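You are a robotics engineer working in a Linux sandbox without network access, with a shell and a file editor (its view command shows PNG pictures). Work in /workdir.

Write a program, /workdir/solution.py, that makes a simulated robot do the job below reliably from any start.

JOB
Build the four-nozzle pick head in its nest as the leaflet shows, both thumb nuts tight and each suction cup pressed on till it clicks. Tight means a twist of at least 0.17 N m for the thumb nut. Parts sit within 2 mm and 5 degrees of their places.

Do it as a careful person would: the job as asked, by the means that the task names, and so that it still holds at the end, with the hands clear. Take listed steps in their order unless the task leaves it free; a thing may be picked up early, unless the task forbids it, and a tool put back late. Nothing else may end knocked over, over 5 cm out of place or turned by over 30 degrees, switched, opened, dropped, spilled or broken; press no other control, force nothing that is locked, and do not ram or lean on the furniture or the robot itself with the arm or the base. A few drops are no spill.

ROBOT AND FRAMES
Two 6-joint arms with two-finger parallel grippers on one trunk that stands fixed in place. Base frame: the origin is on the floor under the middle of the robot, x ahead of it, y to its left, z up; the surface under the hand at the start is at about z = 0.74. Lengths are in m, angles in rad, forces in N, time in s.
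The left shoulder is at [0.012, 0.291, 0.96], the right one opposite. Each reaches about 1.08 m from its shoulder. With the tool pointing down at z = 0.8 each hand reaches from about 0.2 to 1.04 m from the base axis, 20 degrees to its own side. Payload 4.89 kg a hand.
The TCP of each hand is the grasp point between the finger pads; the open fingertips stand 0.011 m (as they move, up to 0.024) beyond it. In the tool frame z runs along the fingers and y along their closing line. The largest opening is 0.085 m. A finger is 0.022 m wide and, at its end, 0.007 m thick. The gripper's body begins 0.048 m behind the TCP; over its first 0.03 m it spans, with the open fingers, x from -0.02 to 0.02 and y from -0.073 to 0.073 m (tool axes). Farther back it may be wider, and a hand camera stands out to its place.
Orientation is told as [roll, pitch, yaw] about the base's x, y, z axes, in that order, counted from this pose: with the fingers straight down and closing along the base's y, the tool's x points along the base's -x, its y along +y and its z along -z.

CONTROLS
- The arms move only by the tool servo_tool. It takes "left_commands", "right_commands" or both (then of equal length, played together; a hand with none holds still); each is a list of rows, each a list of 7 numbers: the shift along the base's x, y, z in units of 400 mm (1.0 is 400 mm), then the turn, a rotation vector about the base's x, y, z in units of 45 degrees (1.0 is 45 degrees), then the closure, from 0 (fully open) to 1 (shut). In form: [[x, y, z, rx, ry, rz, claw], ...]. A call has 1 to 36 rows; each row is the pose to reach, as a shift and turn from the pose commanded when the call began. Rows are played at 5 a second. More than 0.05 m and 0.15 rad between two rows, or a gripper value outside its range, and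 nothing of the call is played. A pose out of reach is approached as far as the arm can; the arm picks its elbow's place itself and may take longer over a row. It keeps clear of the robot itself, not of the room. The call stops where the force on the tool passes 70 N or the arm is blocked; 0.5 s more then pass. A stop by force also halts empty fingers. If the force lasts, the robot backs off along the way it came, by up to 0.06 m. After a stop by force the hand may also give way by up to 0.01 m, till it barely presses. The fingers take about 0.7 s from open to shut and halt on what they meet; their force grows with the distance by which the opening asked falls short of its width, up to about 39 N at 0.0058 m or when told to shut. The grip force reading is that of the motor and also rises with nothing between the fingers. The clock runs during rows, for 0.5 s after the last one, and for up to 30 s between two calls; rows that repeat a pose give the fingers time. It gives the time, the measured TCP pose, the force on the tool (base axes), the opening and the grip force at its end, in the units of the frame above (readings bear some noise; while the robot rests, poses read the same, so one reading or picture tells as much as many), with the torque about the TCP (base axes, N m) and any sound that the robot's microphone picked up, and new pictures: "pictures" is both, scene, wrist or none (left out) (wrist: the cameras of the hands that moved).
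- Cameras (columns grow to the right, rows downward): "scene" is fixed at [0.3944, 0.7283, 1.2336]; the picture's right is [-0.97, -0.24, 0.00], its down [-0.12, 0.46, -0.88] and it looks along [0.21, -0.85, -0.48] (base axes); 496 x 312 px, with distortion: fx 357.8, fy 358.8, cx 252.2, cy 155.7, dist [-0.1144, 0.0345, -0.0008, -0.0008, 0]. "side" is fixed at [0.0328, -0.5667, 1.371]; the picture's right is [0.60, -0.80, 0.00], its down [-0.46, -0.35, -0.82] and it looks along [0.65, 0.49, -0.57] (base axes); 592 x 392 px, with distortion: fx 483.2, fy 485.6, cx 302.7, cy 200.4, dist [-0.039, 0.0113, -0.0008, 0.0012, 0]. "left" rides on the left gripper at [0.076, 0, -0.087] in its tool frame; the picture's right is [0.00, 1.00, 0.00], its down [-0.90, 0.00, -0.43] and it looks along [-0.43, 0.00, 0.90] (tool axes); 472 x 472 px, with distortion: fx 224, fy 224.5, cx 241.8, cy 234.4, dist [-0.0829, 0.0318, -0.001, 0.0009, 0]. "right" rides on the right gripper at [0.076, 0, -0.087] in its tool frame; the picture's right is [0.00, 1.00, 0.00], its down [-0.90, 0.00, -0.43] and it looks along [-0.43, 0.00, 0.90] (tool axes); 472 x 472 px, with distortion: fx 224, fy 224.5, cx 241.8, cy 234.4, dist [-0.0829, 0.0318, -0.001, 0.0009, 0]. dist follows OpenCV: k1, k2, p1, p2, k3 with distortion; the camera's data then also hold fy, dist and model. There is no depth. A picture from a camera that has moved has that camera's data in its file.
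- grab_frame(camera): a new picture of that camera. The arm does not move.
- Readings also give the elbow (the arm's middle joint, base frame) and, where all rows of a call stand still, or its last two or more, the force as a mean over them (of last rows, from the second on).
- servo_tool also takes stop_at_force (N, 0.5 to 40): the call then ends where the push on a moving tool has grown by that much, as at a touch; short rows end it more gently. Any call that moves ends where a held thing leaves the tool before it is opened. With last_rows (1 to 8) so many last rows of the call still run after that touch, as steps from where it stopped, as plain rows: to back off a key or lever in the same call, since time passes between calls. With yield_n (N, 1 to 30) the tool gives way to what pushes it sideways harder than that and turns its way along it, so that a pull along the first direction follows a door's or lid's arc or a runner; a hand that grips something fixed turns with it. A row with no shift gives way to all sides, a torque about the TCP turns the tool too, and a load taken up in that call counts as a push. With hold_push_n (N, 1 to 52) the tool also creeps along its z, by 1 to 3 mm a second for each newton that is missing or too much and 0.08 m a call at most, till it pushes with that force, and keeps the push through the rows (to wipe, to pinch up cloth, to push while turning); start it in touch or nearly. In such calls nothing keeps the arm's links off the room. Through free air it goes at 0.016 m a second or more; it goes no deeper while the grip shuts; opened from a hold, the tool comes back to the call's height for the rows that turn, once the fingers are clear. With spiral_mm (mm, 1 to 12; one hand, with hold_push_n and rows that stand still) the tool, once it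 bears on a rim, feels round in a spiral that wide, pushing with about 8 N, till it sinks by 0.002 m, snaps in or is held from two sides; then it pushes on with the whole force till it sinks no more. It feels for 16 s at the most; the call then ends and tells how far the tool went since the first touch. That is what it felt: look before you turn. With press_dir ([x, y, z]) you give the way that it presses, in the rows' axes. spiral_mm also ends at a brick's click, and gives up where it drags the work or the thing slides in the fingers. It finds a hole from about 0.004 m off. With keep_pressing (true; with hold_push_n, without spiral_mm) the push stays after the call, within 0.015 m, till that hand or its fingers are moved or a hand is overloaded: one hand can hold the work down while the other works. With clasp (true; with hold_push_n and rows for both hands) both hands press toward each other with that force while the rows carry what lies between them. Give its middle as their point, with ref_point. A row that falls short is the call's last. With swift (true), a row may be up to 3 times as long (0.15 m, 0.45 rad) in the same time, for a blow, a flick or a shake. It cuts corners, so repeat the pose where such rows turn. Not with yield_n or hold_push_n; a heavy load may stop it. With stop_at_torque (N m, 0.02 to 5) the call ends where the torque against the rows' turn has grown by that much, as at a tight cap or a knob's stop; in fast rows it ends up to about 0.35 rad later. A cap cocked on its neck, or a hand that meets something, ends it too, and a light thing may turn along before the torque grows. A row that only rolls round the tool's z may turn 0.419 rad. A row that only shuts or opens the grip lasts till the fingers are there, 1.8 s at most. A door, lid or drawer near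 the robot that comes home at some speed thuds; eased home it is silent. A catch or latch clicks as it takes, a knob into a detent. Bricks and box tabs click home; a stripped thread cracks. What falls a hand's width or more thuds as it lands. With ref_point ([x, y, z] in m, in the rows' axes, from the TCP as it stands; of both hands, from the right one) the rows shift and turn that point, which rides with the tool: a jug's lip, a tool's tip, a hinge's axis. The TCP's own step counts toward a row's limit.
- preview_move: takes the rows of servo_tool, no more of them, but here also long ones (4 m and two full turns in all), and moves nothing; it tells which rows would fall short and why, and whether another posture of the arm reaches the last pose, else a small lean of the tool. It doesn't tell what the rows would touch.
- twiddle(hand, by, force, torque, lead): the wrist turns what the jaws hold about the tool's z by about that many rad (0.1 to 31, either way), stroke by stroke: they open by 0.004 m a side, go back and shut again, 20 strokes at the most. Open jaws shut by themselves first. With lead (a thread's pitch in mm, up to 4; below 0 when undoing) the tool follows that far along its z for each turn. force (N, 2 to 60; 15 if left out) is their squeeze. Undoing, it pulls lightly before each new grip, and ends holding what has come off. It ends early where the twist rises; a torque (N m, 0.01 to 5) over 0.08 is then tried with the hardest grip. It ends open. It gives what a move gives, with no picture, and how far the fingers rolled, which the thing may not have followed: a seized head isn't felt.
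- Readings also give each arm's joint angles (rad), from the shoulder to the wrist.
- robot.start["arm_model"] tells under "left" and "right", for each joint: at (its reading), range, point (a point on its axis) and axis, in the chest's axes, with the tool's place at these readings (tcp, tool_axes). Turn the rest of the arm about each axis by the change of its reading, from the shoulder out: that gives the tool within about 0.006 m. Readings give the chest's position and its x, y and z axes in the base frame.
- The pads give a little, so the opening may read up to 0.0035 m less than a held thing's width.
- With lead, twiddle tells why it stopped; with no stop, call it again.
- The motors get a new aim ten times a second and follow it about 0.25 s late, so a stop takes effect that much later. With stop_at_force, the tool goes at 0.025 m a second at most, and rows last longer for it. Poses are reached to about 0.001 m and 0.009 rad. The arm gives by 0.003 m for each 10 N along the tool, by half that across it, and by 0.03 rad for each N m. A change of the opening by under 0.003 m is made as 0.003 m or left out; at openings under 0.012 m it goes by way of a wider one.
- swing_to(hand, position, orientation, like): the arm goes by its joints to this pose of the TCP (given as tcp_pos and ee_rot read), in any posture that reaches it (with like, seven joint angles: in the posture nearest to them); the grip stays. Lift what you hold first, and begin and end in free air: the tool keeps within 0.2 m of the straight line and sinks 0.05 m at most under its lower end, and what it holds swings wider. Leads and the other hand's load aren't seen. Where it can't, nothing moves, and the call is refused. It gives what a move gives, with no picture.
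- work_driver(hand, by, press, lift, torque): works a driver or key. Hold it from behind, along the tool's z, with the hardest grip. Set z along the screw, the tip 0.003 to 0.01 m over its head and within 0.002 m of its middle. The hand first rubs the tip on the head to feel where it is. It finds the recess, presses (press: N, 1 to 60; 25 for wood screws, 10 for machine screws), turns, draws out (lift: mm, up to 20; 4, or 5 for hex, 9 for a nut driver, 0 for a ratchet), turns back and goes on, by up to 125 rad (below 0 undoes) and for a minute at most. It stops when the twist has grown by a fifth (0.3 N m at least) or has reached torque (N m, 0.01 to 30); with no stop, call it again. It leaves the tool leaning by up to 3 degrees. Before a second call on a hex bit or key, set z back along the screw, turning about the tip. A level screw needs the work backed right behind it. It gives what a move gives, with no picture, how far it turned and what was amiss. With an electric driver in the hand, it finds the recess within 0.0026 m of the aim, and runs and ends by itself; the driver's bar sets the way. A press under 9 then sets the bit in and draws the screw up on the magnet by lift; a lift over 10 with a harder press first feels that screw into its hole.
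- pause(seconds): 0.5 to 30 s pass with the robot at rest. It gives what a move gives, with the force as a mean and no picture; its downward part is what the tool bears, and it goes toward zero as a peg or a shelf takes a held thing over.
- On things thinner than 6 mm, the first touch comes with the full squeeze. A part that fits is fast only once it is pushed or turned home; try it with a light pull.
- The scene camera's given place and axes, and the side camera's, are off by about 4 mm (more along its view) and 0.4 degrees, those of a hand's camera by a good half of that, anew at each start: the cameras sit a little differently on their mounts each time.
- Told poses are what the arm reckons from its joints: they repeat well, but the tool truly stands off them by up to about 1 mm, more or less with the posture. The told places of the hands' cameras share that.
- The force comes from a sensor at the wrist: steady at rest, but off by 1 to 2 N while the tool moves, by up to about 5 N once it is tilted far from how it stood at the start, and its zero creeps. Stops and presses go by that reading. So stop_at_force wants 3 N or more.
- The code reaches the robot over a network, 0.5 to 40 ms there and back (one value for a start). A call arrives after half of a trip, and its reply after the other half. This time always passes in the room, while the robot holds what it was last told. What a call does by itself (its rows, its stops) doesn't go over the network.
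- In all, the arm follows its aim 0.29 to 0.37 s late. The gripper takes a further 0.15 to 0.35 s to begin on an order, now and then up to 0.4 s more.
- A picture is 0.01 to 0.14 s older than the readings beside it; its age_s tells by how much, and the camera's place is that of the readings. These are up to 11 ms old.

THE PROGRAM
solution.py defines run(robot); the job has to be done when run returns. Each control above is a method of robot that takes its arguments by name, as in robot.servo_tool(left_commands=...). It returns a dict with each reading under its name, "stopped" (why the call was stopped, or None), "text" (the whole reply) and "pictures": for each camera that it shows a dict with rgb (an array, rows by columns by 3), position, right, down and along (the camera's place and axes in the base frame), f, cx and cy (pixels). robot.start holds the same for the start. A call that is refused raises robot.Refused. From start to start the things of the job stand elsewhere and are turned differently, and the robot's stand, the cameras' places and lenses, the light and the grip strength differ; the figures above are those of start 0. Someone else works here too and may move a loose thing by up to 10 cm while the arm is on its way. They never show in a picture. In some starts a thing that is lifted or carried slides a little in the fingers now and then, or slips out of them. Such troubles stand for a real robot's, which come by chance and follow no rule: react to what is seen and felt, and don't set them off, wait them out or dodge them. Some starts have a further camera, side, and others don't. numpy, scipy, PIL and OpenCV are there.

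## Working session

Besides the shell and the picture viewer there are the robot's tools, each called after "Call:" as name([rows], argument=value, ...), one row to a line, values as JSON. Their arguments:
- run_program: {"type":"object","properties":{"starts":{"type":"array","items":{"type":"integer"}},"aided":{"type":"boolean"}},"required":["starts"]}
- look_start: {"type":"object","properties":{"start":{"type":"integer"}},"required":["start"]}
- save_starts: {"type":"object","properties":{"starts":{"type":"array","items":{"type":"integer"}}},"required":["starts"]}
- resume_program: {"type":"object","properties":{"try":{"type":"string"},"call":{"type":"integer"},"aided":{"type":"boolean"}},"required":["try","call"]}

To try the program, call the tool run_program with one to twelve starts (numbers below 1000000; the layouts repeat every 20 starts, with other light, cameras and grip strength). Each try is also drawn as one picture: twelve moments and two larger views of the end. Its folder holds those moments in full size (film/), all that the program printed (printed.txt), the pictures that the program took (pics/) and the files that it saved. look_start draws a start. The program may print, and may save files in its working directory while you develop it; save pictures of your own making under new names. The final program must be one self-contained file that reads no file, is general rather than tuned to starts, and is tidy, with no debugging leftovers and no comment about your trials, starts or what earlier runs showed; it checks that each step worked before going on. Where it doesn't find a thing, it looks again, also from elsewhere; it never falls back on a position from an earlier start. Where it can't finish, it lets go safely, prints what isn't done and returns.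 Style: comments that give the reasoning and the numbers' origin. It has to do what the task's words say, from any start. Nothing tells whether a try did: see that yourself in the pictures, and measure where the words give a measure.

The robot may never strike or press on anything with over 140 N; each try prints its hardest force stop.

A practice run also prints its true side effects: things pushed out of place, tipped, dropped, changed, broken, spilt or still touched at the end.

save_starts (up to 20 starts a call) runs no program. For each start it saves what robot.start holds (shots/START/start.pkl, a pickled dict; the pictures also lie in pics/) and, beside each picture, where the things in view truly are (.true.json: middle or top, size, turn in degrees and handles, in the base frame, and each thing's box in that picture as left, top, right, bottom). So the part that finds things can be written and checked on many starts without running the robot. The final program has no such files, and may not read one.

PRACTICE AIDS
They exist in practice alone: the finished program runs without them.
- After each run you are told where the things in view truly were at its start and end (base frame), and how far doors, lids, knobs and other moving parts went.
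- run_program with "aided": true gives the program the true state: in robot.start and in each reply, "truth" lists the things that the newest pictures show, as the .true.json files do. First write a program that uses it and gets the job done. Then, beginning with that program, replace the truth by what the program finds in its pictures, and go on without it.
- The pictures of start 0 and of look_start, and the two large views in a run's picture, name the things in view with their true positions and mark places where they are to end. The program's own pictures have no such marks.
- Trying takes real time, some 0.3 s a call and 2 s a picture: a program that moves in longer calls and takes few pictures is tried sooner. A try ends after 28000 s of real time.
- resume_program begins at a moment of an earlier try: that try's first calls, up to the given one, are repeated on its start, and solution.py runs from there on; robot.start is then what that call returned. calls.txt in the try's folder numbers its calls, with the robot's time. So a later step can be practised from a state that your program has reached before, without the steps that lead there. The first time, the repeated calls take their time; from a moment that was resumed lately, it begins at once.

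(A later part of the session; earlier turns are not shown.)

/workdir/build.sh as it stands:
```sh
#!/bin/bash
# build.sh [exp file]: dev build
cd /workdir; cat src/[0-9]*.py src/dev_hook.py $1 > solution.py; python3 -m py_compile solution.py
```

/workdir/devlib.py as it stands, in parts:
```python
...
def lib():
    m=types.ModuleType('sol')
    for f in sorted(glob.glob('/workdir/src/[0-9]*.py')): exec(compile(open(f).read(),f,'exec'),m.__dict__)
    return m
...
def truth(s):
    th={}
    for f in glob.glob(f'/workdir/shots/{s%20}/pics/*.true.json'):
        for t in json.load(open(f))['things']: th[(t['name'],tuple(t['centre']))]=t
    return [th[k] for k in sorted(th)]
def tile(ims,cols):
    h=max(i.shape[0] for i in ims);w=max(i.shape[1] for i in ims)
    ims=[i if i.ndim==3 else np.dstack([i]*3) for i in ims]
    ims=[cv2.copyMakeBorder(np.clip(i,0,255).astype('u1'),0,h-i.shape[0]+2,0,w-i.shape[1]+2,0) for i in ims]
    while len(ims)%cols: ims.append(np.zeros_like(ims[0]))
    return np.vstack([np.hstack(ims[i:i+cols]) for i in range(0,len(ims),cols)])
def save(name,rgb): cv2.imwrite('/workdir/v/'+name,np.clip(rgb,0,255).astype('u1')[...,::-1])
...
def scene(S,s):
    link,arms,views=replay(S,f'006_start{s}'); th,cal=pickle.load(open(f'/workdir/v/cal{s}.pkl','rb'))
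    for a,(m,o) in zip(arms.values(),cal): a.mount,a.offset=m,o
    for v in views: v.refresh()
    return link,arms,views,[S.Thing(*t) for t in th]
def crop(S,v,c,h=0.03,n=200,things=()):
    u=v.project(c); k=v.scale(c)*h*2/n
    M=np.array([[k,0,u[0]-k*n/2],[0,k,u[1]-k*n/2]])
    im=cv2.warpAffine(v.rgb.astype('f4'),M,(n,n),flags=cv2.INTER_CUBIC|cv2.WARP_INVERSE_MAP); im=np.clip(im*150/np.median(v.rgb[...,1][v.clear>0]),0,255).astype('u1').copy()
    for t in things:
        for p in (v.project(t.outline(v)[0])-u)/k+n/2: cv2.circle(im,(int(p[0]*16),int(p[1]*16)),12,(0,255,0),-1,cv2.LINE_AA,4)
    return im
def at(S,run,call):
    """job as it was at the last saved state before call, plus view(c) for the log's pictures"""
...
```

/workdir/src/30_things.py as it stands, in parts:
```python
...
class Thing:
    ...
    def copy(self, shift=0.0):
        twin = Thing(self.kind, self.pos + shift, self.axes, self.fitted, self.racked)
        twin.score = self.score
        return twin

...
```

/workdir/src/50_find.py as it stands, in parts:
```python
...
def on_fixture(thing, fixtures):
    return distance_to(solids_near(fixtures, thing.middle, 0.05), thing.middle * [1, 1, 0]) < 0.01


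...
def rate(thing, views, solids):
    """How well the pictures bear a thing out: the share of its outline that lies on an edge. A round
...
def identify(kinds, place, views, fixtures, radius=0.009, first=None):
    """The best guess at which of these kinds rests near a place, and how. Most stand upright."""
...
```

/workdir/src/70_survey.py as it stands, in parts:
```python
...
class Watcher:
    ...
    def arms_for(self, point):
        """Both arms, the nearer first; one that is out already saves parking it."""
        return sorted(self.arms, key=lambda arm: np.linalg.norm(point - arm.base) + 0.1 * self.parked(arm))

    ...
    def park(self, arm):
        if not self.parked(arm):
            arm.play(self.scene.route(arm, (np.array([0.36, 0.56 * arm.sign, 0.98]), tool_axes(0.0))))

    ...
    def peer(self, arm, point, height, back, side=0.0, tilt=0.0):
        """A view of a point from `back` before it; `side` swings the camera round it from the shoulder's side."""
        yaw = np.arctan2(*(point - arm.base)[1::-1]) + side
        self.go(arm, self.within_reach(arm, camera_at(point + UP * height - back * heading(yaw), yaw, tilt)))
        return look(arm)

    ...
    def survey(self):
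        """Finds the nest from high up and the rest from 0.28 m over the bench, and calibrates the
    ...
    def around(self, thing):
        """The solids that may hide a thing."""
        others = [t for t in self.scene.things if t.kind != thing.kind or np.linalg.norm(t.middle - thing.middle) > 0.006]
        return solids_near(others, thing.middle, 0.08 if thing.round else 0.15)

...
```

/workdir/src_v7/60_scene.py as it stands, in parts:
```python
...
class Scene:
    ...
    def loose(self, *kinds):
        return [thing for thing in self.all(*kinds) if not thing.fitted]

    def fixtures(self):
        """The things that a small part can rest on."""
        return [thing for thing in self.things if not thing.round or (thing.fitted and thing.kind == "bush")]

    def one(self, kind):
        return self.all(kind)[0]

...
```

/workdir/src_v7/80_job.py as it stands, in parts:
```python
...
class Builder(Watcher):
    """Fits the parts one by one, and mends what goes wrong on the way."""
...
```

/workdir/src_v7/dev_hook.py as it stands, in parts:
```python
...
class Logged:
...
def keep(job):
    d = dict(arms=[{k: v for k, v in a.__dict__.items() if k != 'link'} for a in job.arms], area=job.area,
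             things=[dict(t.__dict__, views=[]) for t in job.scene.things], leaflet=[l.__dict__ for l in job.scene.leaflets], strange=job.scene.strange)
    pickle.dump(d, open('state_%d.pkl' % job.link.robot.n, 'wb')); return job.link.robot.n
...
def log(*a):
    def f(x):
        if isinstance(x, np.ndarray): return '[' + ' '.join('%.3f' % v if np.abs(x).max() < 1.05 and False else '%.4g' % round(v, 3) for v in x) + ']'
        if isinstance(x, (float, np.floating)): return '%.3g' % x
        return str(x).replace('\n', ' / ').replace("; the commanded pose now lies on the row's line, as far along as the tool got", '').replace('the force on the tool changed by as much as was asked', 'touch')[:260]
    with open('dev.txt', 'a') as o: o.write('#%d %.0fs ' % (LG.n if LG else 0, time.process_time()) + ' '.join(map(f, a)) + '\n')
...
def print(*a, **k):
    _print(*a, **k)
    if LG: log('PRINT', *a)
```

```bash
cd /workdir && cut -c1-260 runs/027_start2046/dev.txt | head -40; python3 - <<'E'
from devlib import *
for t in truth(6): print(t['name'],t['centre'],t.get('size'))
E
```

```text
#55 58s inspect nut [0.614 -0.089 0.75] [0 0 1] 0.361
#55 58s ==== STEP 0 block 55
#55 58s stock nes 0.58 sha 0.82 rac 0.91 blo 0.92 bar 0.93 sha 0.66 sha 0.65 sha 0.67 sha 0.62 bla 0.93 bla 0.93 blu 0.91 nut 0.90 blu 0.89 bus 0.88 sle 0.86 sle 0.85 bus 0.82 bus 0.82 bus 0.81 nut 0.36
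#55 58s ASIDE nut [0.614 -0.089 0.75] [0 0 1] -> [0.445 -0.01 0.74] [0 0 1]
#55 58s SLIDE nut -2.14 5.41
#58 58s hover nut right [0.279 -0.069 0] 0.644
#60 58s grip nut [1.014 -0.257 2.97] 0
#61 58s PRINT the fingers missed the nut; trying again
#73 179s inspect nut [0.592 -0.171 0.763] [-0.008 0.963 0.268] 0.4
#73 179s ASIDE nut [0.592 -0.171 0.763] [-0.008 0.963 0.268] -> [0.43 -0.04 0.74] [0 -0 1]
#76 179s hover nut right [0.127 -0.051 0] 0.318
#78 179s grip nut [0.259 -0.168 0.594] 0
#79 179s PRINT the fingers missed the nut; trying again
#87 283s SLIDE block 2.82 1.81
#90 284s hover block right [-0.026 0.13 0] 0.928
#92 284s grip block [-0.375 0.22 0.222] 34
#94 284s tap [0.096 -0.426 17.28] [0.1 -1 -3.1] stopped in row 1 (right hand): touch
#95 284s tap [0.696 0.674 17.38] [-0.2 -0.8 -2.9] stopped in row 4 (right hand): touch
#96 284s tap [0.196 -0.826 17.38] [-0.2 -0.6 -2.4] stopped in row 4 (right hand): touch
#97 284s tap [-1.104 0.874 17.28] [-0.4 -1 -3] stopped in row 4 (right hand): touch
#98 284s tap [1.296 0.674 17.28] [0.1 -1 -2.2] stopped in row 4 (right hand): touch
#99 284s tap [-0.404 -1.626 17.08] [0.1 -1.3 -2] stopped in row 4 (right hand): touch
#100 284s tap [-1.004 2.274 17.48] [-0.2 -0.9 -2.3] stopped in row 4 (right hand): touch
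#101 284s tap [0.996 -1.926 16.88] [0 -0.7 -1.8] stopped in row 4 (right hand): touch
#102 284s tap [-0.904 -0.326 17.08] [0.2 -1.2 -2.6] stopped in row 4 (right hand): touch
#103 284s tap [0.196 -0.026 17.28] [-0.2 -0.5 -2.5] stopped in row 4 (right hand): touch
#104 284s tap [1.996 1.274 17.08] [-0.1 -0.6 -2.8] stopped in row 4 (right hand): touch
#105 284s tap [0.496 2.674 17.08] [0.3 -1.2 -2.8] stopped in row 4 (right hand): touch
#106 284s tap [-2.204 0.974 16.78] [-0.1 -0.8 -2.6] stopped in row 4 (right hand): touch
#107 284s tap [-1.904 -1.826 17.18] [0.3 -0.5 -2.5] stopped in row 4 (right hand): touch
#108 284s tap [-0.604 -2.126 17.08] [-0.2 -1.1 -2.7] stopped in row 4 (right hand): touch
#109 284s tap [1.996 -1.026 17.38] [-0.2 -1.4 -2.1] stopped in row 4 (right hand): touch
#109 284s PRINT the block did not go home; trying again
#111 287s tap [0.026 -0.126 4.576] [0 -1 -3.8] stopped in row 1 (right hand): touch
#114 287s placed block [0.43 0.065 0.74] 0.922
#114 287s SLIDE block -3.02 1.6
#117 287s hover block right [0.2 -0.065 0] 0.94
#119 287s grip block [-0.356 0.013 -0.268] 34
#121 287s tap [0.196 0.282 14.58] [0.2 -0.9 -2.3] stopped in row 1 (right hand): touch
#122 287s tap [0.196 0.282 14.48] [-0.2 -0.6 -1.2] stopped in row 4 (right hand): touch
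guide bush [0.5, -0.075, 0.753] [0.016, 0.016, 0.026]
guide bush [0.523, 0.045, 0.753] [0.016, 0.016, 0.026]
guide bush [0.57, 0.098, 0.748] [0.016, 0.016, 0.026]
guide bush [0.741, 0.208, 0.753] [0.016, 0.016, 0.026]
keeper bar [0.523, 0.185, 0.744] [0.172, 0.026, 0.008]
manifold block [0.73, 0.006, 0.777] [0.186, 0.034, 0.074]
nozzle shaft [0.661, 0.247, 0.777] [0.015, 0.015, 0.066]
nozzle shaft [0.664, 0.205, 0.777] [0.015, 0.015, 0.066]
nozzle shaft [0.666, 0.163, 0.777] [0.015, 0.015, 0.066]
nozzle shaft [0.668, 0.121, 0.777] [0.015, 0.015, 0.066]
spacer sleeve [0.596, -0.285, 0.767] [0.014, 0.014, 0.034]
spacer sleeve [0.662, -0.218, 0.757] [0.014, 0.014, 0.034]
suction cup [0.432, -0.169, 0.751] [0.016, 0.016, 0.021]
suction cup [0.451, -0.118, 0.751] [0.02, 0.02, 0.021]
suction cup [0.492, -0.116, 0.751] [0.02, 0.02, 0.021]
suction cup [0.529, 0.007, 0.751] [0.016, 0.016, 0.021]
```

```bash
cd /workdir && grep -H "inspect nut\|inspect black" runs/*/dev.txt | awk -F'[][]' '{print}' | sed 's/runs\///; s/\/dev.txt//' | awk '$1 ~ /#[0-9][0-9]$/' | cut -c1-140; ls runs | grep -E "start(6|26|46|66|106|1126|2046)$"; cat t15.py
```

```text
014_start1018:#54 22s inspect black cup [0.645 -0.087 0.75] [0 0 1] 0.315
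016_start106:#55 32s inspect nut [0.615 -0.092 0.754] [-0.203 0.271 0.941] 0.358
016_start108:#54 39s inspect nut [0.657 0.044 0.75] [0 0 1] 0.635
019_start106:#55 26s inspect nut [0.615 -0.092 0.755] [-0.2 0.237 0.951] 0.362
019_start108:#54 38s inspect nut [0.661 0.042 0.753] [-0.357 0.174 0.918] 0.614
020_start2008:#54 33s inspect nut [0.661 0.041 0.753] [-0.325 0.259 0.91] 0.608
022_start3001:#54 32s inspect black cup [0.608 0.049 0.75] [0 0 1] 0.468
024_start3038:#54 39s inspect black cup [0.645 -0.088 0.75] [0 0 1] 0.45
027_start1148:#54 61s inspect nut [0.661 0.041 0.753] [-0.359 0.191 0.914] 0.601
027_start2046:#55 58s inspect nut [0.614 -0.089 0.75] [0 0 1] 0.361
027_start2046:#73 179s inspect nut [0.592 -0.171 0.763] [-0.008 0.963 0.268] 0.4
006_start6
016_start106
019_start106
024_start1126
027_start2046
# replays a run's log through the present code as far as the survey; reports memory and what it finds
from devlib import *
import sys,time,resource
S=lib(); S.log=lambda *a:None
for run in sys.argv[1:]:
    t=time.process_time(); job=S.Builder(Rob(run)); job.survey(); n=job.scene.one('nest')
    print(run,'%.0fs %dMB'%(time.process_time()-t,resource.getrusage(0).ru_maxrss/1024),(n.pos[:2]*1000).round(1),len(job.scene.things),' '.join('%s%s%.2f'%(t.kind[:3],'~'*int(not t.upright),t.score) for t in job.scene.things if t.score<.7 or not t.round))
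```

```bash
cd /workdir && cat > t57.py <<'E'
from devlib import *
S=lib(); ims=[]
for run,lo,hi,p in (('027_start2046',50,58,(0.614,-0.089,0.757)),('019_start106',50,58,(0.614,-0.089,0.757)),('024_start3038',50,57,(0.645,-0.088,0.758)),('022_start3001',50,57,(0.608,0.049,0.758))):
    job,views,L=at(S,run,hi); p=np.array(p); vs=views(lo,hi); del L
    t=min([t for t in job.scene.things if t.round],key=lambda t:np.linalg.norm(t.middle-p)); print(run,t.kind,t.pos,t.axis,t.score,[v.call for v in vs])
    for v in vs[-3:]: ims+=[crop(S,v,p,0.03,250),crop(S,v,p,0.03,250,[t])]
save('a.png',tile(ims,6))
E
python3 t57.py; head -12 runs/024_start1126/dev.txt | cut -c1-250;  head -8 runs/019_start106/dev.txt | cut -c1-250
```

```text
027_start2046 nut [ 0.6137 -0.0887  0.75  ] [0. 0. 1.] 0.3609465392535342 [53, 55, 58]
019_start106 nut [ 0.6148 -0.0916  0.7545] [-0.2     0.2365  0.9508] 0.3623096933211193 [53, 55]
024_start3038 black cup [ 0.6445 -0.0879  0.75  ] [0. 0. 1.] 0.4497421144973142 [52, 54]
022_start3001 black cup [0.6077 0.049  0.75  ] [0. 0. 1.] 0.4681271647186615 [52, 54, 57]
#49 21s ==== STEP 0 block 49
#49 21s stock nes 0.63 sha 0.84 rac 0.99 blo 0.96 bar 0.93 sha 0.73 sha 0.74 sha 0.74 sha 0.68 bla 0.95 nut 0.94 bla 0.94 sle 0.92 blu 0.90 sle 0.90 bus 0.87 blu 0.87 bus 0.85 bus 0.81 bus 0.80 nut 0.62
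#49 21s ASIDE nut [0.614 -0.089 0.75] [0 0 1] -> [0.445 -0.01 0.74] [0 0 1]
#52 21s hover nut left [0.444 0.229 0] 0.577
#54 21s grip nut [0.293 -0.111 -0.029] 24.9
#57 21s SABOTAGE nut 7 8 [0.46 -0.017 0.784]
#58 21s PRINT sabotage; trying again
#70 23s hover block left [0.052 0.129 0] 0.973
#72 23s grip block [-0.141 -0.151 -0.282] 33.9
#74 23s tap [-0.096 0.089 0.5] [0.2 -0.6 -1.9] stopped in row 1 (left hand): touch
#77 23s follow [0.115 0.335 0]
#77 23s seated block [0.95 0.7 0.48 0.34]
#55 26s inspect nut [0.615 -0.092 0.755] [-0.2 0.237 0.951] 0.362
#55 26s ==== STEP 0 block 55
#55 26s stock nes 0.66 sha 0.86 rac 0.99 blo 0.96 bar 0.93 sha 0.76 sha 0.73 sha 0.70 sha 0.70 bla 0.96 bla 0.95 nut 0.94 sle 0.93 blu 0.91 sle 0.91 bus 0.89 blu 0.89 bus 0.87 bus 0.84 bus 0.83 nut 0.36
#55 26s ASIDE nut [0.615 -0.092 0.755] [-0.2 0.237 0.951] -> [0.445 -0.01 0.74] [0 -0 1]
#59 27s hover nut right [-0.011 0.109 0] 0.306
#61 27s grip nut [0.334 -0.035 0.57] 25.2
#63 27s tap [-0.291 0.781 3.566] [-0.1 0.5 -0.3] stopped in row 1 (right hand): touch
#66 27s placed nut [0.444 -0.008 0.74] 0.906
```

View /workdir/v/a.png

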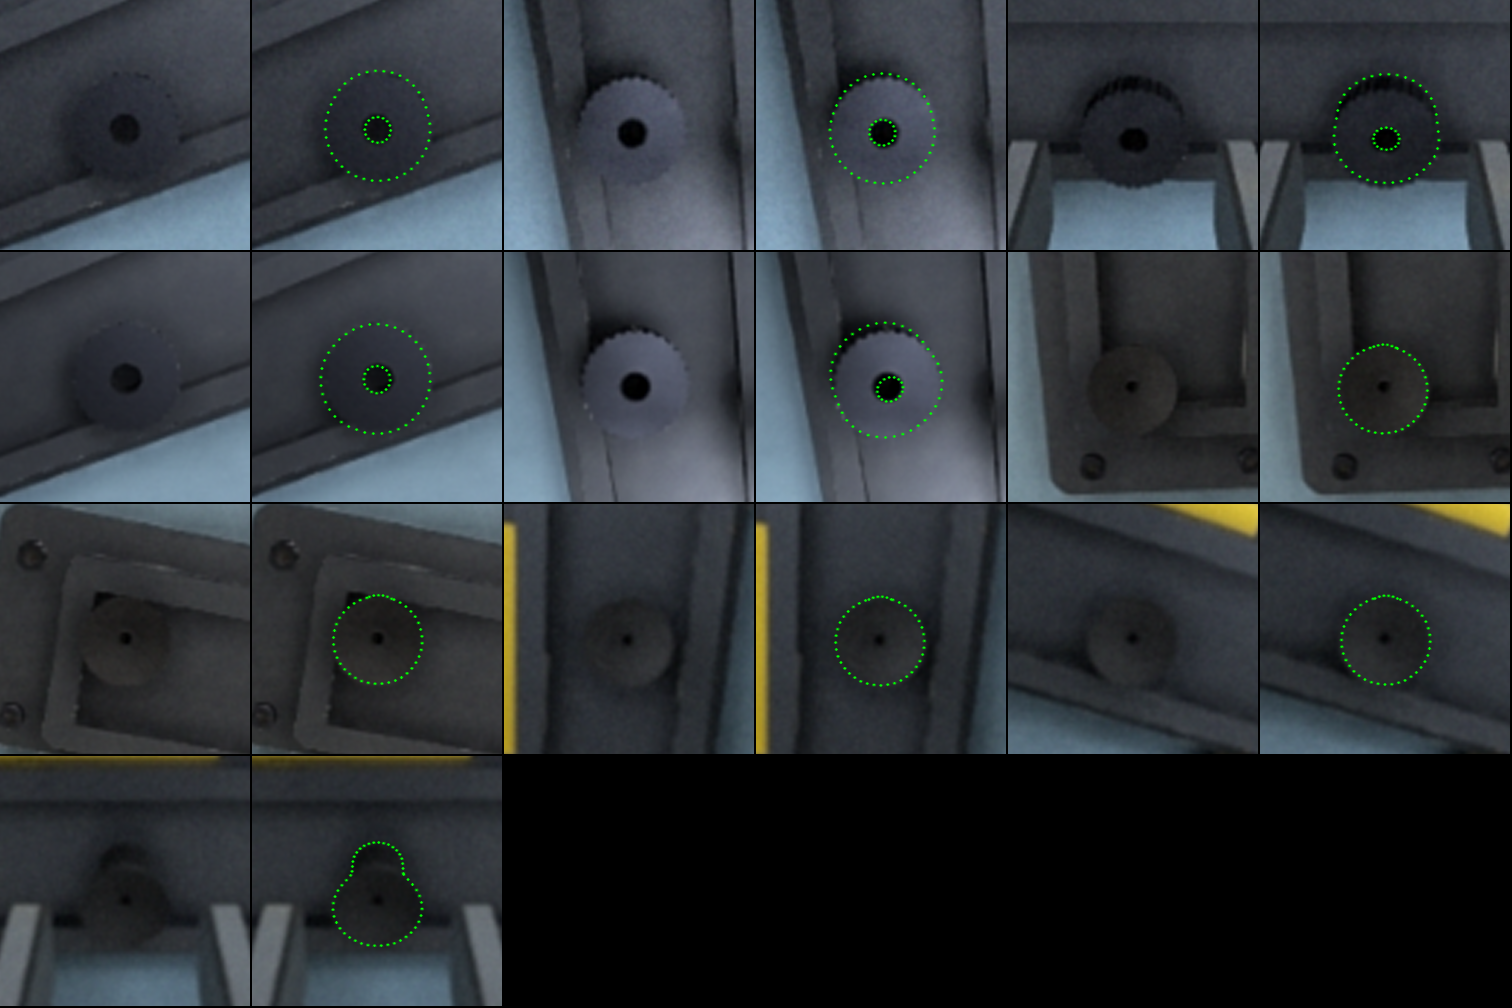

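```bash
cd /workdir && cat > exp12.py <<'E'
def run(robot):
    job = Builder(Logged(robot)); job.survey(); keep(job); sc = job.scene
    log('stock', *['%s %.2f' % (t.kind[:3], t.score) for t in sc.things])
    dark = [t for t in sc.loose('nut', 'black cup') if on_fixture(t, [sc.one('nest')])]
    for t in dark[:1]:
        arm = job.arms_for(t.middle)[0]
        log('thing', t.kind, t.pos, t.axis, t.score)
        for back, tilt in ((0.035, 0), (0.08, -0.1), (0.115, -0.25)):
            vs = [job.peer(arm, t.middle, 0.15, back, side, tilt) for side in (-0.9, 0.0, 0.9)]
            f = identify([t.kind], t.middle, vs[::2], sc.fixtures(), first=t.copy())
            log('back', back, f.pos, f.axis, f.score, *[rate(f, [v], job.around(t)) for v in vs])
    for a in job.arms: job.park(a)
E
./build.sh exp12.py
```

```text
(no output)
```

Call:
run_program(starts=[4006,4026,4046,4018,4038,4001,4021,4008])

```text
start 4006: the program ran to its end; ended at 141 s after 70 calls; force stops 0; side effects: none; picture: runs/028_start4006/film.png
truly, at the start (base frame, m): manifold block middle [0.73, 0.006, 0.777], turned -89.0 degrees; guide bush middle [0.57, 0.098, 0.748], turned -87.0 degrees; nozzle shaft middle [0.661, 0.247, 0.777], turned -87.0 degrees; guide bush middle [0.523, 0.045, 0.753], turned -90.0 degrees; nozzle shaft middle [0.664, 0.205, 0.777], turned -87.0 degrees; guide bush middle [0.5, -0.075, 0.753], turned -24.0 degrees; nozzle shaft middle [0.666, 0.163, 0.777], turned -87.0 degrees; guide bush middle [0.741, 0.208, 0.753], turned -165.0 degrees; nozzle shaft middle [0.668, 0.121, 0.777], turned -87.0 degrees; spacer sleeve middle [0.596, -0.285, 0.767], turned -49.0 degrees; spacer sleeve middle [0.662, -0.218, 0.757], turned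 -127.0 degrees; keeper bar middle [0.523, 0.185, 0.744], turned 98.0 degrees; suction cup middle [0.451, -0.118, 0.751], turned -96.0 degrees; suction cup middle [0.529, 0.007, 0.751], turned -96.0 degrees; suction cup middle [0.492, -0.116, 0.751], turned -128.0 degrees; suction cup middle [0.432, -0.169, 0.751], turned -47.0 degrees
truly, at the end (base frame, m): manifold block middle [0.73, 0.006, 0.777], turned -89.0 degrees; guide bush middle [0.57, 0.098, 0.748], turned -87.0 degrees; nozzle shaft middle [0.661, 0.247, 0.777], turned -87.0 degrees; guide bush middle [0.523, 0.045, 0.753], turned -90.0 degrees; nozzle shaft middle [0.664, 0.205, 0.777], turned -87.0 degrees; guide bush middle [0.5, -0.075, 0.753], turned -24.0 degrees; nozzle shaft middle [0.666, 0.163, 0.777], turned -87.0 degrees; guide bush middle [0.741, 0.208, 0.753], turned -165.0 degrees; nozzle shaft middle [0.668, 0.121, 0.777], turned -87.0 degrees; spacer sleeve middle [0.596, -0.285, 0.767], turned -49.0 degrees; spacer sleeve middle [0.662, -0.218, 0.757], turned -127.0 degrees; keeper bar middle [0.523, 0.185, 0.744], turned 98.0 degrees; suction cup middle [0.451, -0.118, 0.751], turned -96.0 degrees; suction cup middle [0.529, 0.007, 0.751], turned -96.0 degrees; suction cup middle [0.492, -0.116, 0.751], turned -128.0 degrees; suction cup middle [0.432, -0.169, 0.751], turned -47.0 degrees

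start 4026: the program ran to its end; ended at 143 s after 70 calls; force stops 0; side effects: none; picture: runs/028_start4026/film.png
truly, at the start (base frame, m): manifold block middle [0.73, 0.006, 0.777], turned -89.0 degrees; guide bush middle [0.57, 0.098, 0.748], turned -87.0 degrees; nozzle shaft middle [0.661, 0.247, 0.777], turned -87.0 degrees; guide bush middle [0.523, 0.045, 0.753], turned -90.0 degrees; nozzle shaft middle [0.664, 0.205, 0.777], turned -87.0 degrees; guide bush middle [0.5, -0.075, 0.753], turned -24.0 degrees; nozzle shaft middle [0.666, 0.163, 0.777], turned -87.0 degrees; guide bush middle [0.741, 0.208, 0.753], turned -165.0 degrees; nozzle shaft middle [0.668, 0.121, 0.777], turned -87.0 degrees; spacer sleeve middle [0.596, -0.285, 0.767], turned -49.0 degrees; spacer sleeve middle [0.662, -0.218, 0.757], turned -127.0 degrees; keeper bar middle [0.523, 0.185, 0.744], turned 98.0 degrees; suction cup middle [0.451, -0.118, 0.751], turned -96.0 degrees; suction cup middle [0.529, 0.007, 0.751], turned -96.0 degrees; suction cup middle [0.492, -0.116, 0.751], turned -128.0 degrees; suction cup middle [0.432, -0.169, 0.751], turned -47.0 degrees
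truly, at the end (base frame, m): manifold block middle [0.73, 0.006, 0.777], turned -89.0 degrees; guide bush middle [0.57, 0.098, 0.748], turned -87.0 degrees; nozzle shaft middle [0.661, 0.247, 0.777], turned -87.0 degrees; guide bush middle [0.523, 0.045, 0.753], turned -90.0 degrees; nozzle shaft middle [0.664, 0.205, 0.777], turned -87.0 degrees; guide bush middle [0.5, -0.075, 0.753], turned -24.0 degrees; nozzle shaft middle [0.666, 0.163, 0.777], turned -87.0 degrees; guide bush middle [0.741, 0.208, 0.753], turned -165.0 degrees; nozzle shaft middle [0.668, 0.121, 0.777], turned -87.0 degrees; spacer sleeve middle [0.596, -0.285, 0.767], turned -49.0 degrees; spacer sleeve middle [0.662, -0.218, 0.757], turned -127.0 degrees; keeper bar middle [0.523, 0.185, 0.744], turned 98.0 degrees; suction cup middle [0.451, -0.118, 0.751], turned -96.0 degrees; suction cup middle [0.529, 0.007, 0.751], turned -96.0 degrees; suction cup middle [0.492, -0.116, 0.751], turned -128.0 degrees; suction cup middle [0.432, -0.169, 0.751], turned -47.0 degrees

start 4046: the program ran to its end; ended at 144 s after 70 calls; force stops 0; side effects: none; picture: runs/028_start4046/film.png
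truly, at the start (base frame, m): manifold block middle [0.73, 0.006, 0.777], turned -89.0 degrees; guide bush middle [0.57, 0.098, 0.748], turned -87.0 degrees; nozzle shaft middle [0.661, 0.247, 0.777], turned -87.0 degrees; guide bush middle [0.523, 0.045, 0.753], turned -90.0 degrees; nozzle shaft middle [0.664, 0.205, 0.777], turned -87.0 degrees; guide bush middle [0.5, -0.075, 0.753], turned -24.0 degrees; nozzle shaft middle [0.666, 0.163, 0.777], turned -87.0 degrees; guide bush middle [0.741, 0.208, 0.753], turned -165.0 degrees; nozzle shaft middle [0.668, 0.121, 0.777], turned -87.0 degrees; spacer sleeve middle [0.596, -0.285, 0.767], turned -49.0 degrees; spacer sleeve middle [0.662, -0.218, 0.757], turned -127.0 degrees; keeper bar middle [0.523, 0.185, 0.744], turned 98.0 degrees; suction cup middle [0.451, -0.118, 0.751], turned -96.0 degrees; suction cup middle [0.529, 0.007, 0.751], turned -96.0 degrees; suction cup middle [0.492, -0.116, 0.751], turned -128.0 degrees; suction cup middle [0.432, -0.169, 0.751], turned -47.0 degrees
truly, at the end (base frame, m): manifold block middle [0.73, 0.006, 0.777], turned -89.0 degrees; guide bush middle [0.57, 0.098, 0.748], turned -87.0 degrees; nozzle shaft middle [0.661, 0.247, 0.777], turned -87.0 degrees; guide bush middle [0.523, 0.045, 0.753], turned -90.0 degrees; nozzle shaft middle [0.664, 0.205, 0.777], turned -87.0 degrees; guide bush middle [0.5, -0.075, 0.753], turned -24.0 degrees; nozzle shaft middle [0.666, 0.163, 0.777], turned -87.0 degrees; guide bush middle [0.741, 0.208, 0.753], turned -165.0 degrees; nozzle shaft middle [0.668, 0.121, 0.777], turned -87.0 degrees; spacer sleeve middle [0.596, -0.285, 0.767], turned -49.0 degrees; spacer sleeve middle [0.662, -0.218, 0.757], turned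 -127.0 degrees; keeper bar middle [0.523, 0.185, 0.744], turned 98.0 degrees; suction cup middle [0.451, -0.118, 0.751], turned -96.0 degrees; suction cup middle [0.529, 0.007, 0.751], turned -96.0 degrees; suction cup middle [0.492, -0.116, 0.751], turned -128.0 degrees; suction cup middle [0.432, -0.169, 0.751], turned -47.0 degrees

start 4018: the program ran to its end; ended at 138 s after 70 calls; force stops 0; side effects: none; picture: runs/028_start4018/film.png
truly, at the start (base frame, m): manifold block middle [0.764, -0.016, 0.777], turned 87.0 degrees; guide bush middle [0.621, 0.117, 0.753], turned 53.0 degrees; nozzle shaft middle [0.729, 0.289, 0.777], turned -60.0 degrees; guide bush middle [0.531, 0.271, 0.753], turned 158.0 degrees; nozzle shaft middle [0.75, 0.252, 0.777], turned -60.0 degrees; guide bush middle [0.579, -0.032, 0.753], turned -94.0 degrees; nozzle shaft middle [0.771, 0.216, 0.777], turned -60.0 degrees; guide bush middle [0.561, 0.324, 0.753], turned 172.0 degrees; nozzle shaft middle [0.791, 0.18, 0.777], turned -60.0 degrees; spacer sleeve middle [0.76, -0.273, 0.757], turned -83.0 degrees; spacer sleeve middle [0.557, -0.287, 0.767], turned -73.0 degrees; keeper bar middle [0.416, -0.052, 0.744], turned 83.0 degrees; suction cup middle [0.816, -0.064, 0.751], turned -21.0 degrees; suction cup middle [0.518, 0.007, 0.751], turned -133.0 degrees; suction cup middle [0.645, -0.088, 0.761], turned -128.0 degrees; suction cup middle [0.753, -0.172, 0.751], turned -93.0 degrees
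truly, at the end (base frame, m): manifold block middle [0.764, -0.016, 0.777], turned 87.0 degrees; guide bush middle [0.621, 0.117, 0.753], turned 53.0 degrees; nozzle shaft middle [0.729, 0.289, 0.777], turned -60.0 degrees; guide bush middle [0.531, 0.271, 0.753], turned 158.0 degrees; nozzle shaft middle [0.75, 0.252, 0.777], turned -60.0 degrees; guide bush middle [0.579, -0.032, 0.753], turned -94.0 degrees; nozzle shaft middle [0.771, 0.216, 0.777], turned -60.0 degrees; guide bush middle [0.561, 0.324, 0.753], turned 172.0 degrees; nozzle shaft middle [0.791, 0.18, 0.777], turned -60.0 degrees; spacer sleeve middle [0.76, -0.273, 0.757], turned -83.0 degrees; spacer sleeve middle [0.557, -0.287, 0.767], turned -73.0 degrees; keeper bar middle [0.416, -0.052, 0.744], turned 83.0 degrees; suction cup middle [0.816, -0.064, 0.751], turned -21.0 degrees; suction cup middle [0.518, 0.007, 0.751], turned -133.0 degrees; suction cup middle [0.645, -0.088, 0.761], turned -128.0 degrees; suction cup middle [0.753, -0.172, 0.751], turned -93.0 degrees

start 4038: the program ran to its end; ended at 142 s after 70 calls; force stops 0; side effects: none; picture: runs/028_start4038/film.png
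truly, at the start (base frame, m): manifold block middle [0.764, -0.016, 0.777], turned 87.0 degrees; guide bush middle [0.621, 0.117, 0.753], turned 53.0 degrees; nozzle shaft middle [0.729, 0.289, 0.777], turned -60.0 degrees; guide bush middle [0.531, 0.271, 0.753], turned 158.0 degrees; nozzle shaft middle [0.75, 0.252, 0.777], turned -60.0 degrees; guide bush middle [0.579, -0.032, 0.753], turned -94.0 degrees; nozzle shaft middle [0.771, 0.216, 0.777], turned -60.0 degrees; guide bush middle [0.561, 0.324, 0.753], turned 172.0 degrees; nozzle shaft middle [0.791, 0.18, 0.777], turned -60.0 degrees; spacer sleeve middle [0.76, -0.273, 0.757], turned -83.0 degrees; spacer sleeve middle [0.557, -0.287, 0.767], turned -73.0 degrees; keeper bar middle [0.416, -0.052, 0.744], turned 83.0 degrees; suction cup middle [0.816, -0.064, 0.751], turned -21.0 degrees; suction cup middle [0.518, 0.007, 0.751], turned -133.0 degrees; suction cup middle [0.645, -0.088, 0.761], turned -128.0 degrees; suction cup middle [0.753, -0.172, 0.751], turned -93.0 degrees
truly, at the end (base frame, m): manifold block middle [0.764, -0.016, 0.777], turned 87.0 degrees; guide bush middle [0.621, 0.117, 0.753], turned 53.0 degrees; nozzle shaft middle [0.729, 0.289, 0.777], turned -60.0 degrees; guide bush middle [0.531, 0.271, 0.753], turned 158.0 degrees; nozzle shaft middle [0.75, 0.252, 0.777], turned -60.0 degrees; guide bush middle [0.579, -0.032, 0.753], turned -94.0 degrees; nozzle shaft middle [0.771, 0.216, 0.777], turned -60.0 degrees; guide bush middle [0.561, 0.324, 0.753], turned 172.0 degrees; nozzle shaft middle [0.791, 0.18, 0.777], turned -60.0 degrees; spacer sleeve middle [0.76, -0.273, 0.757], turned -83.0 degrees; spacer sleeve middle [0.557, -0.287, 0.767], turned -73.0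 degrees; keeper bar middle [0.416, -0.052, 0.744], turned 83.0 degrees; suction cup middle [0.816, -0.064, 0.751], turned -21.0 degrees; suction cup middle [0.518, 0.007, 0.751], turned -133.0 degrees; suction cup middle [0.645, -0.088, 0.761], turned -128.0 degrees; suction cup middle [0.753, -0.172, 0.751], turned -93.0 degrees

start 4001: the program ran to its end; ended at 139 s after 69 calls; force stops 0; side effects: none; picture: runs/028_start4001/film.png
truly, at the start (base frame, m): manifold block middle [0.722, 0.112, 0.777], turned 68.0 degrees; guide bush middle [0.537, 0.278, 0.753], turned -136.0 degrees; nozzle shaft middle [0.631, 0.335, 0.777], turned -90.0 degrees; guide bush middle [0.651, 0.089, 0.748], turned -93.0 degrees; nozzle shaft middle [0.631, 0.293, 0.777], turned -90.0 degrees; guide bush middle [0.437, 0.116, 0.753], turned 54.0 degrees; nozzle shaft middle [0.631, 0.251, 0.777], turned -90.0 degrees; guide bush middle [0.612, -0.172, 0.758], turned 131.0 degrees; nozzle shaft middle [0.631, 0.209, 0.777], turned -90.0 degrees; spacer sleeve middle [0.537, 0.13, 0.757], turned -152.0 degrees; spacer sleeve middle [0.378, -0.116, 0.757], turned 22.0 degrees; keeper bar middle [0.511, 0.268, 0.744], turned 79.0 degrees; suction cup middle [0.608, 0.048, 0.761], turned -169.0 degrees; suction cup middle [0.532, -0.055, 0.751], turned 46.0 degrees; suction cup middle [0.425, 0.015, 0.751], turned -61.0 degrees; suction cup middle [0.661, -0.153, 0.747], turned -76.0 degrees
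truly, at the end (base frame, m): manifold block middle [0.722, 0.112, 0.777], turned 68.0 degrees; guide bush middle [0.537, 0.278, 0.753], turned -136.0 degrees; nozzle shaft middle [0.631, 0.335, 0.777], turned -90.0 degrees; guide bush middle [0.651, 0.089, 0.748], turned -93.0 degrees; nozzle shaft middle [0.631, 0.293, 0.777], turned -90.0 degrees; guide bush middle [0.437, 0.116, 0.753], turned 54.0 degrees; nozzle shaft middle [0.631, 0.251, 0.777], turned -90.0 degrees; guide bush middle [0.612, -0.172, 0.758], turned 131.0 degrees; nozzle shaft middle [0.631, 0.209, 0.777], turned -90.0 degrees; spacer sleeve middle [0.537, 0.13, 0.757], turned -152.0 degrees; spacer sleeve middle [0.378, -0.116, 0.757], turned 22.0 degrees; keeper bar middle [0.511, 0.268, 0.744], turned 79.0 degrees; suction cup middle [0.608, 0.048, 0.761], turned -169.0 degrees; suction cup middle [0.532, -0.055, 0.751], turned 46.0 degrees; suction cup middle [0.425, 0.015, 0.751], turned -61.0 degrees; suction cup middle [0.661, -0.153, 0.747], turned -76.0 degrees

start 4021: the program ran to its end; ended at 129 s after 69 calls; force stops 0; side effects: none; picture: runs/028_start4021/film.png
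truly, at the start (base frame, m): manifold block middle [0.722, 0.112, 0.777], turned 68.0 degrees; guide bush middle [0.537, 0.278, 0.753], turned -136.0 degrees; nozzle shaft middle [0.631, 0.335, 0.777], turned -90.0 degrees; guide bush middle [0.651, 0.089, 0.748], turned -93.0 degrees; nozzle shaft middle [0.631, 0.293, 0.777], turned -90.0 degrees; guide bush middle [0.437, 0.116, 0.753], turned 54.0 degrees; nozzle shaft middle [0.631, 0.251, 0.777], turned -90.0 degrees; guide bush middle [0.612, -0.172, 0.758], turned 131.0 degrees; nozzle shaft middle [0.631, 0.209, 0.777], turned -90.0 degrees; spacer sleeve middle [0.537, 0.13, 0.757], turned -152.0 degrees; spacer sleeve middle [0.378, -0.116, 0.757], turned 22.0 degrees; keeper bar middle [0.511, 0.268, 0.744], turned 79.0 degrees; suction cup middle [0.608, 0.048, 0.761], turned -169.0 degrees; suction cup middle [0.532, -0.055, 0.751], turned 46.0 degrees; suction cup middle [0.425, 0.015, 0.751], turned -61.0 degrees; suction cup middle [0.661, -0.153, 0.747], turned -76.0 degrees
truly, at the end (base frame, m): manifold block middle [0.722, 0.112, 0.777], turned 68.0 degrees; guide bush middle [0.537, 0.278, 0.753], turned -136.0 degrees; nozzle shaft middle [0.631, 0.335, 0.777], turned -90.0 degrees; guide bush middle [0.651, 0.089, 0.748], turned -93.0 degrees; nozzle shaft middle [0.631, 0.293, 0.777], turned -90.0 degrees; guide bush middle [0.437, 0.116, 0.753], turned 54.0 degrees; nozzle shaft middle [0.631, 0.251, 0.777], turned -90.0 degrees; guide bush middle [0.612, -0.172, 0.758], turned 131.0 degrees; nozzle shaft middle [0.631, 0.209, 0.777], turned -90.0 degrees; spacer sleeve middle [0.537, 0.13, 0.757], turned -152.0 degrees; spacer sleeve middle [0.378, -0.116, 0.757], turned 22.0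 degrees; keeper bar middle [0.511, 0.268, 0.744], turned 79.0 degrees; suction cup middle [0.608, 0.048, 0.761], turned -169.0 degrees; suction cup middle [0.532, -0.055, 0.751], turned 46.0 degrees; suction cup middle [0.425, 0.015, 0.751], turned -61.0 degrees; suction cup middle [0.661, -0.153, 0.747], turned -76.0 degrees

start 4008: the program ran to its end; ended at 138 s after 69 calls; force stops 0; side effects: none; picture: runs/028_start4008/film.png
truly, at the start (base frame, m): manifold block middle [0.773, -0.149, 0.777], turned 111.0 degrees; guide bush middle [0.527, 0.163, 0.748], turned 11.0 degrees; nozzle shaft middle [0.63, 0.341, 0.777], turned -94.0 degrees; guide bush middle [0.765, 0.08, 0.753], turned -100.0 degrees; nozzle shaft middle [0.627, 0.3, 0.777], turned -94.0 degrees; guide bush middle [0.589, 0.424, 0.753], turned 59.0 degrees; nozzle shaft middle [0.624, 0.258, 0.777], turned -94.0 degrees; guide bush middle [0.737, 0.191, 0.753], turned -110.0 degrees; nozzle shaft middle [0.622, 0.216, 0.777], turned -94.0 degrees; spacer sleeve middle [0.528, -0.18, 0.757], turned 2.0 degrees; spacer sleeve middle [0.516, 0.008, 0.757], turned -134.0 degrees; keeper bar middle [0.49, 0.074, 0.744], turned -126.0 degrees; suction cup middle [0.774, -0.352, 0.751], turned -88.0 degrees; suction cup middle [0.505, -0.079, 0.751], turned -105.0 degrees; suction cup middle [0.504, 0.093, 0.759], turned -172.0 degrees; suction cup middle [0.654, -0.223, 0.76], turned -56.0 degrees
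truly, at the end (base frame, m): manifold block middle [0.773, -0.149, 0.777], turned 111.0 degrees; guide bush middle [0.527, 0.163, 0.748], turned 11.0 degrees; nozzle shaft middle [0.63, 0.341, 0.777], turned -94.0 degrees; guide bush middle [0.765, 0.08, 0.753], turned -100.0 degrees; nozzle shaft middle [0.627, 0.3, 0.777], turned -94.0 degrees; guide bush middle [0.589, 0.424, 0.753], turned 59.0 degrees; nozzle shaft middle [0.624, 0.258, 0.777], turned -94.0 degrees; guide bush middle [0.737, 0.191, 0.753], turned -110.0 degrees; nozzle shaft middle [0.622, 0.216, 0.777], turned -94.0 degrees; spacer sleeve middle [0.528, -0.18, 0.757], turned 2.0 degrees; spacer sleeve middle [0.516, 0.008, 0.757], turned -134.0 degrees; keeper bar middle [0.49, 0.074, 0.744], turned -126.0 degrees; suction cup middle [0.774, -0.352, 0.751], turned -88.0 degrees; suction cup middle [0.505, -0.079, 0.751], turned -105.0 degrees; suction cup middle [0.504, 0.093, 0.759], turned -172.0 degrees; suction cup middle [0.654, -0.223, 0.76], turned -56.0 degrees
```

```bash
cd /workdir; for d in runs/028_*; do echo $d; cut -c1-200 $d/dev.txt | sed 's/stock.*\(.\{60\}\)$/stock ..\1/'; done
```

```text
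runs/028_start4001
#49 58s stock ..nut 0.84 bus 0.82 sle 0.82 bus 0.80 bus 0.79 blu 0.74 bla 0.
#49 58s thing black cup [0.607 0.048 0.75] [0 0 1] 0.582
#56 59s back 0.035 [0.607 0.048 0.75] [0 0 1] 0.49 0.412 0.476 0.568
#62 61s back 0.08 [0.607 0.048 0.75] [0 0 1] 0.6 0.502 0.591 0.698
#68 61s back 0.115 [0.607 0.049 0.75] [0 0 1] 0.704 0.664 0.472 0.743
runs/028_start4006
#49 57s stock ..bus 0.89 bus 0.86 sle 0.86 sle 0.84 bus 0.83 bus 0.80 nut 0.
#49 57s thing nut [0.613 -0.088 0.75] [0 0 1] 0.578
#57 58s back 0.035 [0.615 -0.094 0.754] [-0.191 0.396 0.898] 0.434 0.505 0.314 0.363
#63 60s back 0.08 [0.614 -0.088 0.75] [0 0 1] 0.506 0.673 0.514 0.193
#69 61s back 0.115 [0.614 -0.088 0.75] [0 0 1] 0.525 0.667 0.543 0.383
runs/028_start4008
#49 64s stock ..sle 0.90 blu 0.89 bus 0.87 bus 0.87 bus 0.85 bus 0.83 nut 0.
#49 64s thing nut [0.657 0.044 0.75] [0 0 1] 0.498
#56 65s back 0.035 [0.657 0.044 0.75] [0 0 1] 0.639 0.618 0.675 0.66
#62 67s back 0.08 [0.657 0.043 0.75] [0 0 1] 0.552 0.58 0.521 0.525
#68 68s back 0.115 [0.658 0.043 0.75] [0 0 1] 0.637 0.608 0.669 0.666
runs/028_start4018
#49 58s stock ..bus 0.86 bus 0.84 bus 0.83 bus 0.80 sle 0.76 sle 0.73 bla 0.
#49 58s thing black cup [0.645 -0.088 0.75] [0 0 1] 0.517
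#56 59s back 0.035 [0.645 -0.088 0.75] [0 0 1] 0.441 0.434 0.55 0.449
#62 60s back 0.08 [0.645 -0.088 0.75] [0 0 1] 0.482 0.528 0.451 0.437
#68 61s back 0.115 [0.644 -0.088 0.75] [0 0 1] 0.52 0.579 0.631 0.447
runs/028_start4021
#49 28s stock ..nut 0.88 bus 0.86 bus 0.84 bus 0.83 bus 0.82 blu 0.72 bla 0.
#49 28s thing black cup [0.607 0.048 0.75] [0 0 1] 0.608
#56 29s back 0.035 [0.607 0.048 0.75] [0 0 1] 0.532 0.522 0.567 0.543
#62 31s back 0.08 [0.607 0.048 0.75] [0 0 1] 0.676 0.661 0.706 0.69
#68 32s back 0.115 [0.607 0.048 0.75] [0 0 1] 0.7 0.613 0.663 0.785
runs/028_start4026
#49 57s stock ..bus 0.89 sle 0.89 blu 0.88 bus 0.84 bus 0.82 bus 0.79 nut 0.
#49 57s thing nut [0.614 -0.088 0.75] [0 0 1] 0.593
#57 58s back 0.035 [0.615 -0.092 0.756] [-0.177 0.33 0.927] 0.373 0.454 0.222 0.291
#63 59s back 0.08 [0.614 -0.088 0.75] [0 0 1] 0.528 0.665 0.608 0.391
#69 60s back 0.115 [0.614 -0.088 0.75] [0 0 1] 0.54 0.653 0.626 0.426
runs/028_start4038
#49 55s stock ..blu 0.87 blu 0.87 bus 0.85 bus 0.83 bus 0.81 bus 0.80 bla 0.
#49 55s thing black cup [0.644 -0.087 0.75] [0 0 1] 0.57
#56 56s back 0.035 [0.644 -0.088 0.75] [0 0 1] 0.505 0.498 0.532 0.512
#62 57s back 0.08 [0.644 -0.087 0.75] [0 0 1] 0.541 0.574 0.548 0.508
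#68 58s back 0.115 [0.644 -0.088 0.75] [0 0 1] 0.533 0.637 0.529 0.411
runs/028_start4046
#49 54s stock ..blu 0.89 blu 0.89 bus 0.89 bus 0.89 bus 0.80 bus 0.79 nut 0.
#49 54s thing nut [0.614 -0.088 0.75] [0 0 1] 0.543
#57 55s back 0.035 [0.615 -0.091 0.754] [-0.179 0.222 0.958] 0.414 0.567 0.199 0.26
#63 57s back 0.08 [0.614 -0.088 0.75] [0 0 1] 0.536 0.682 0.675 0.389
#69 58s back 0.115 [0.614 -0.088 0.75] [0 0 1] 0.507 0.624 0.571 0.39
```

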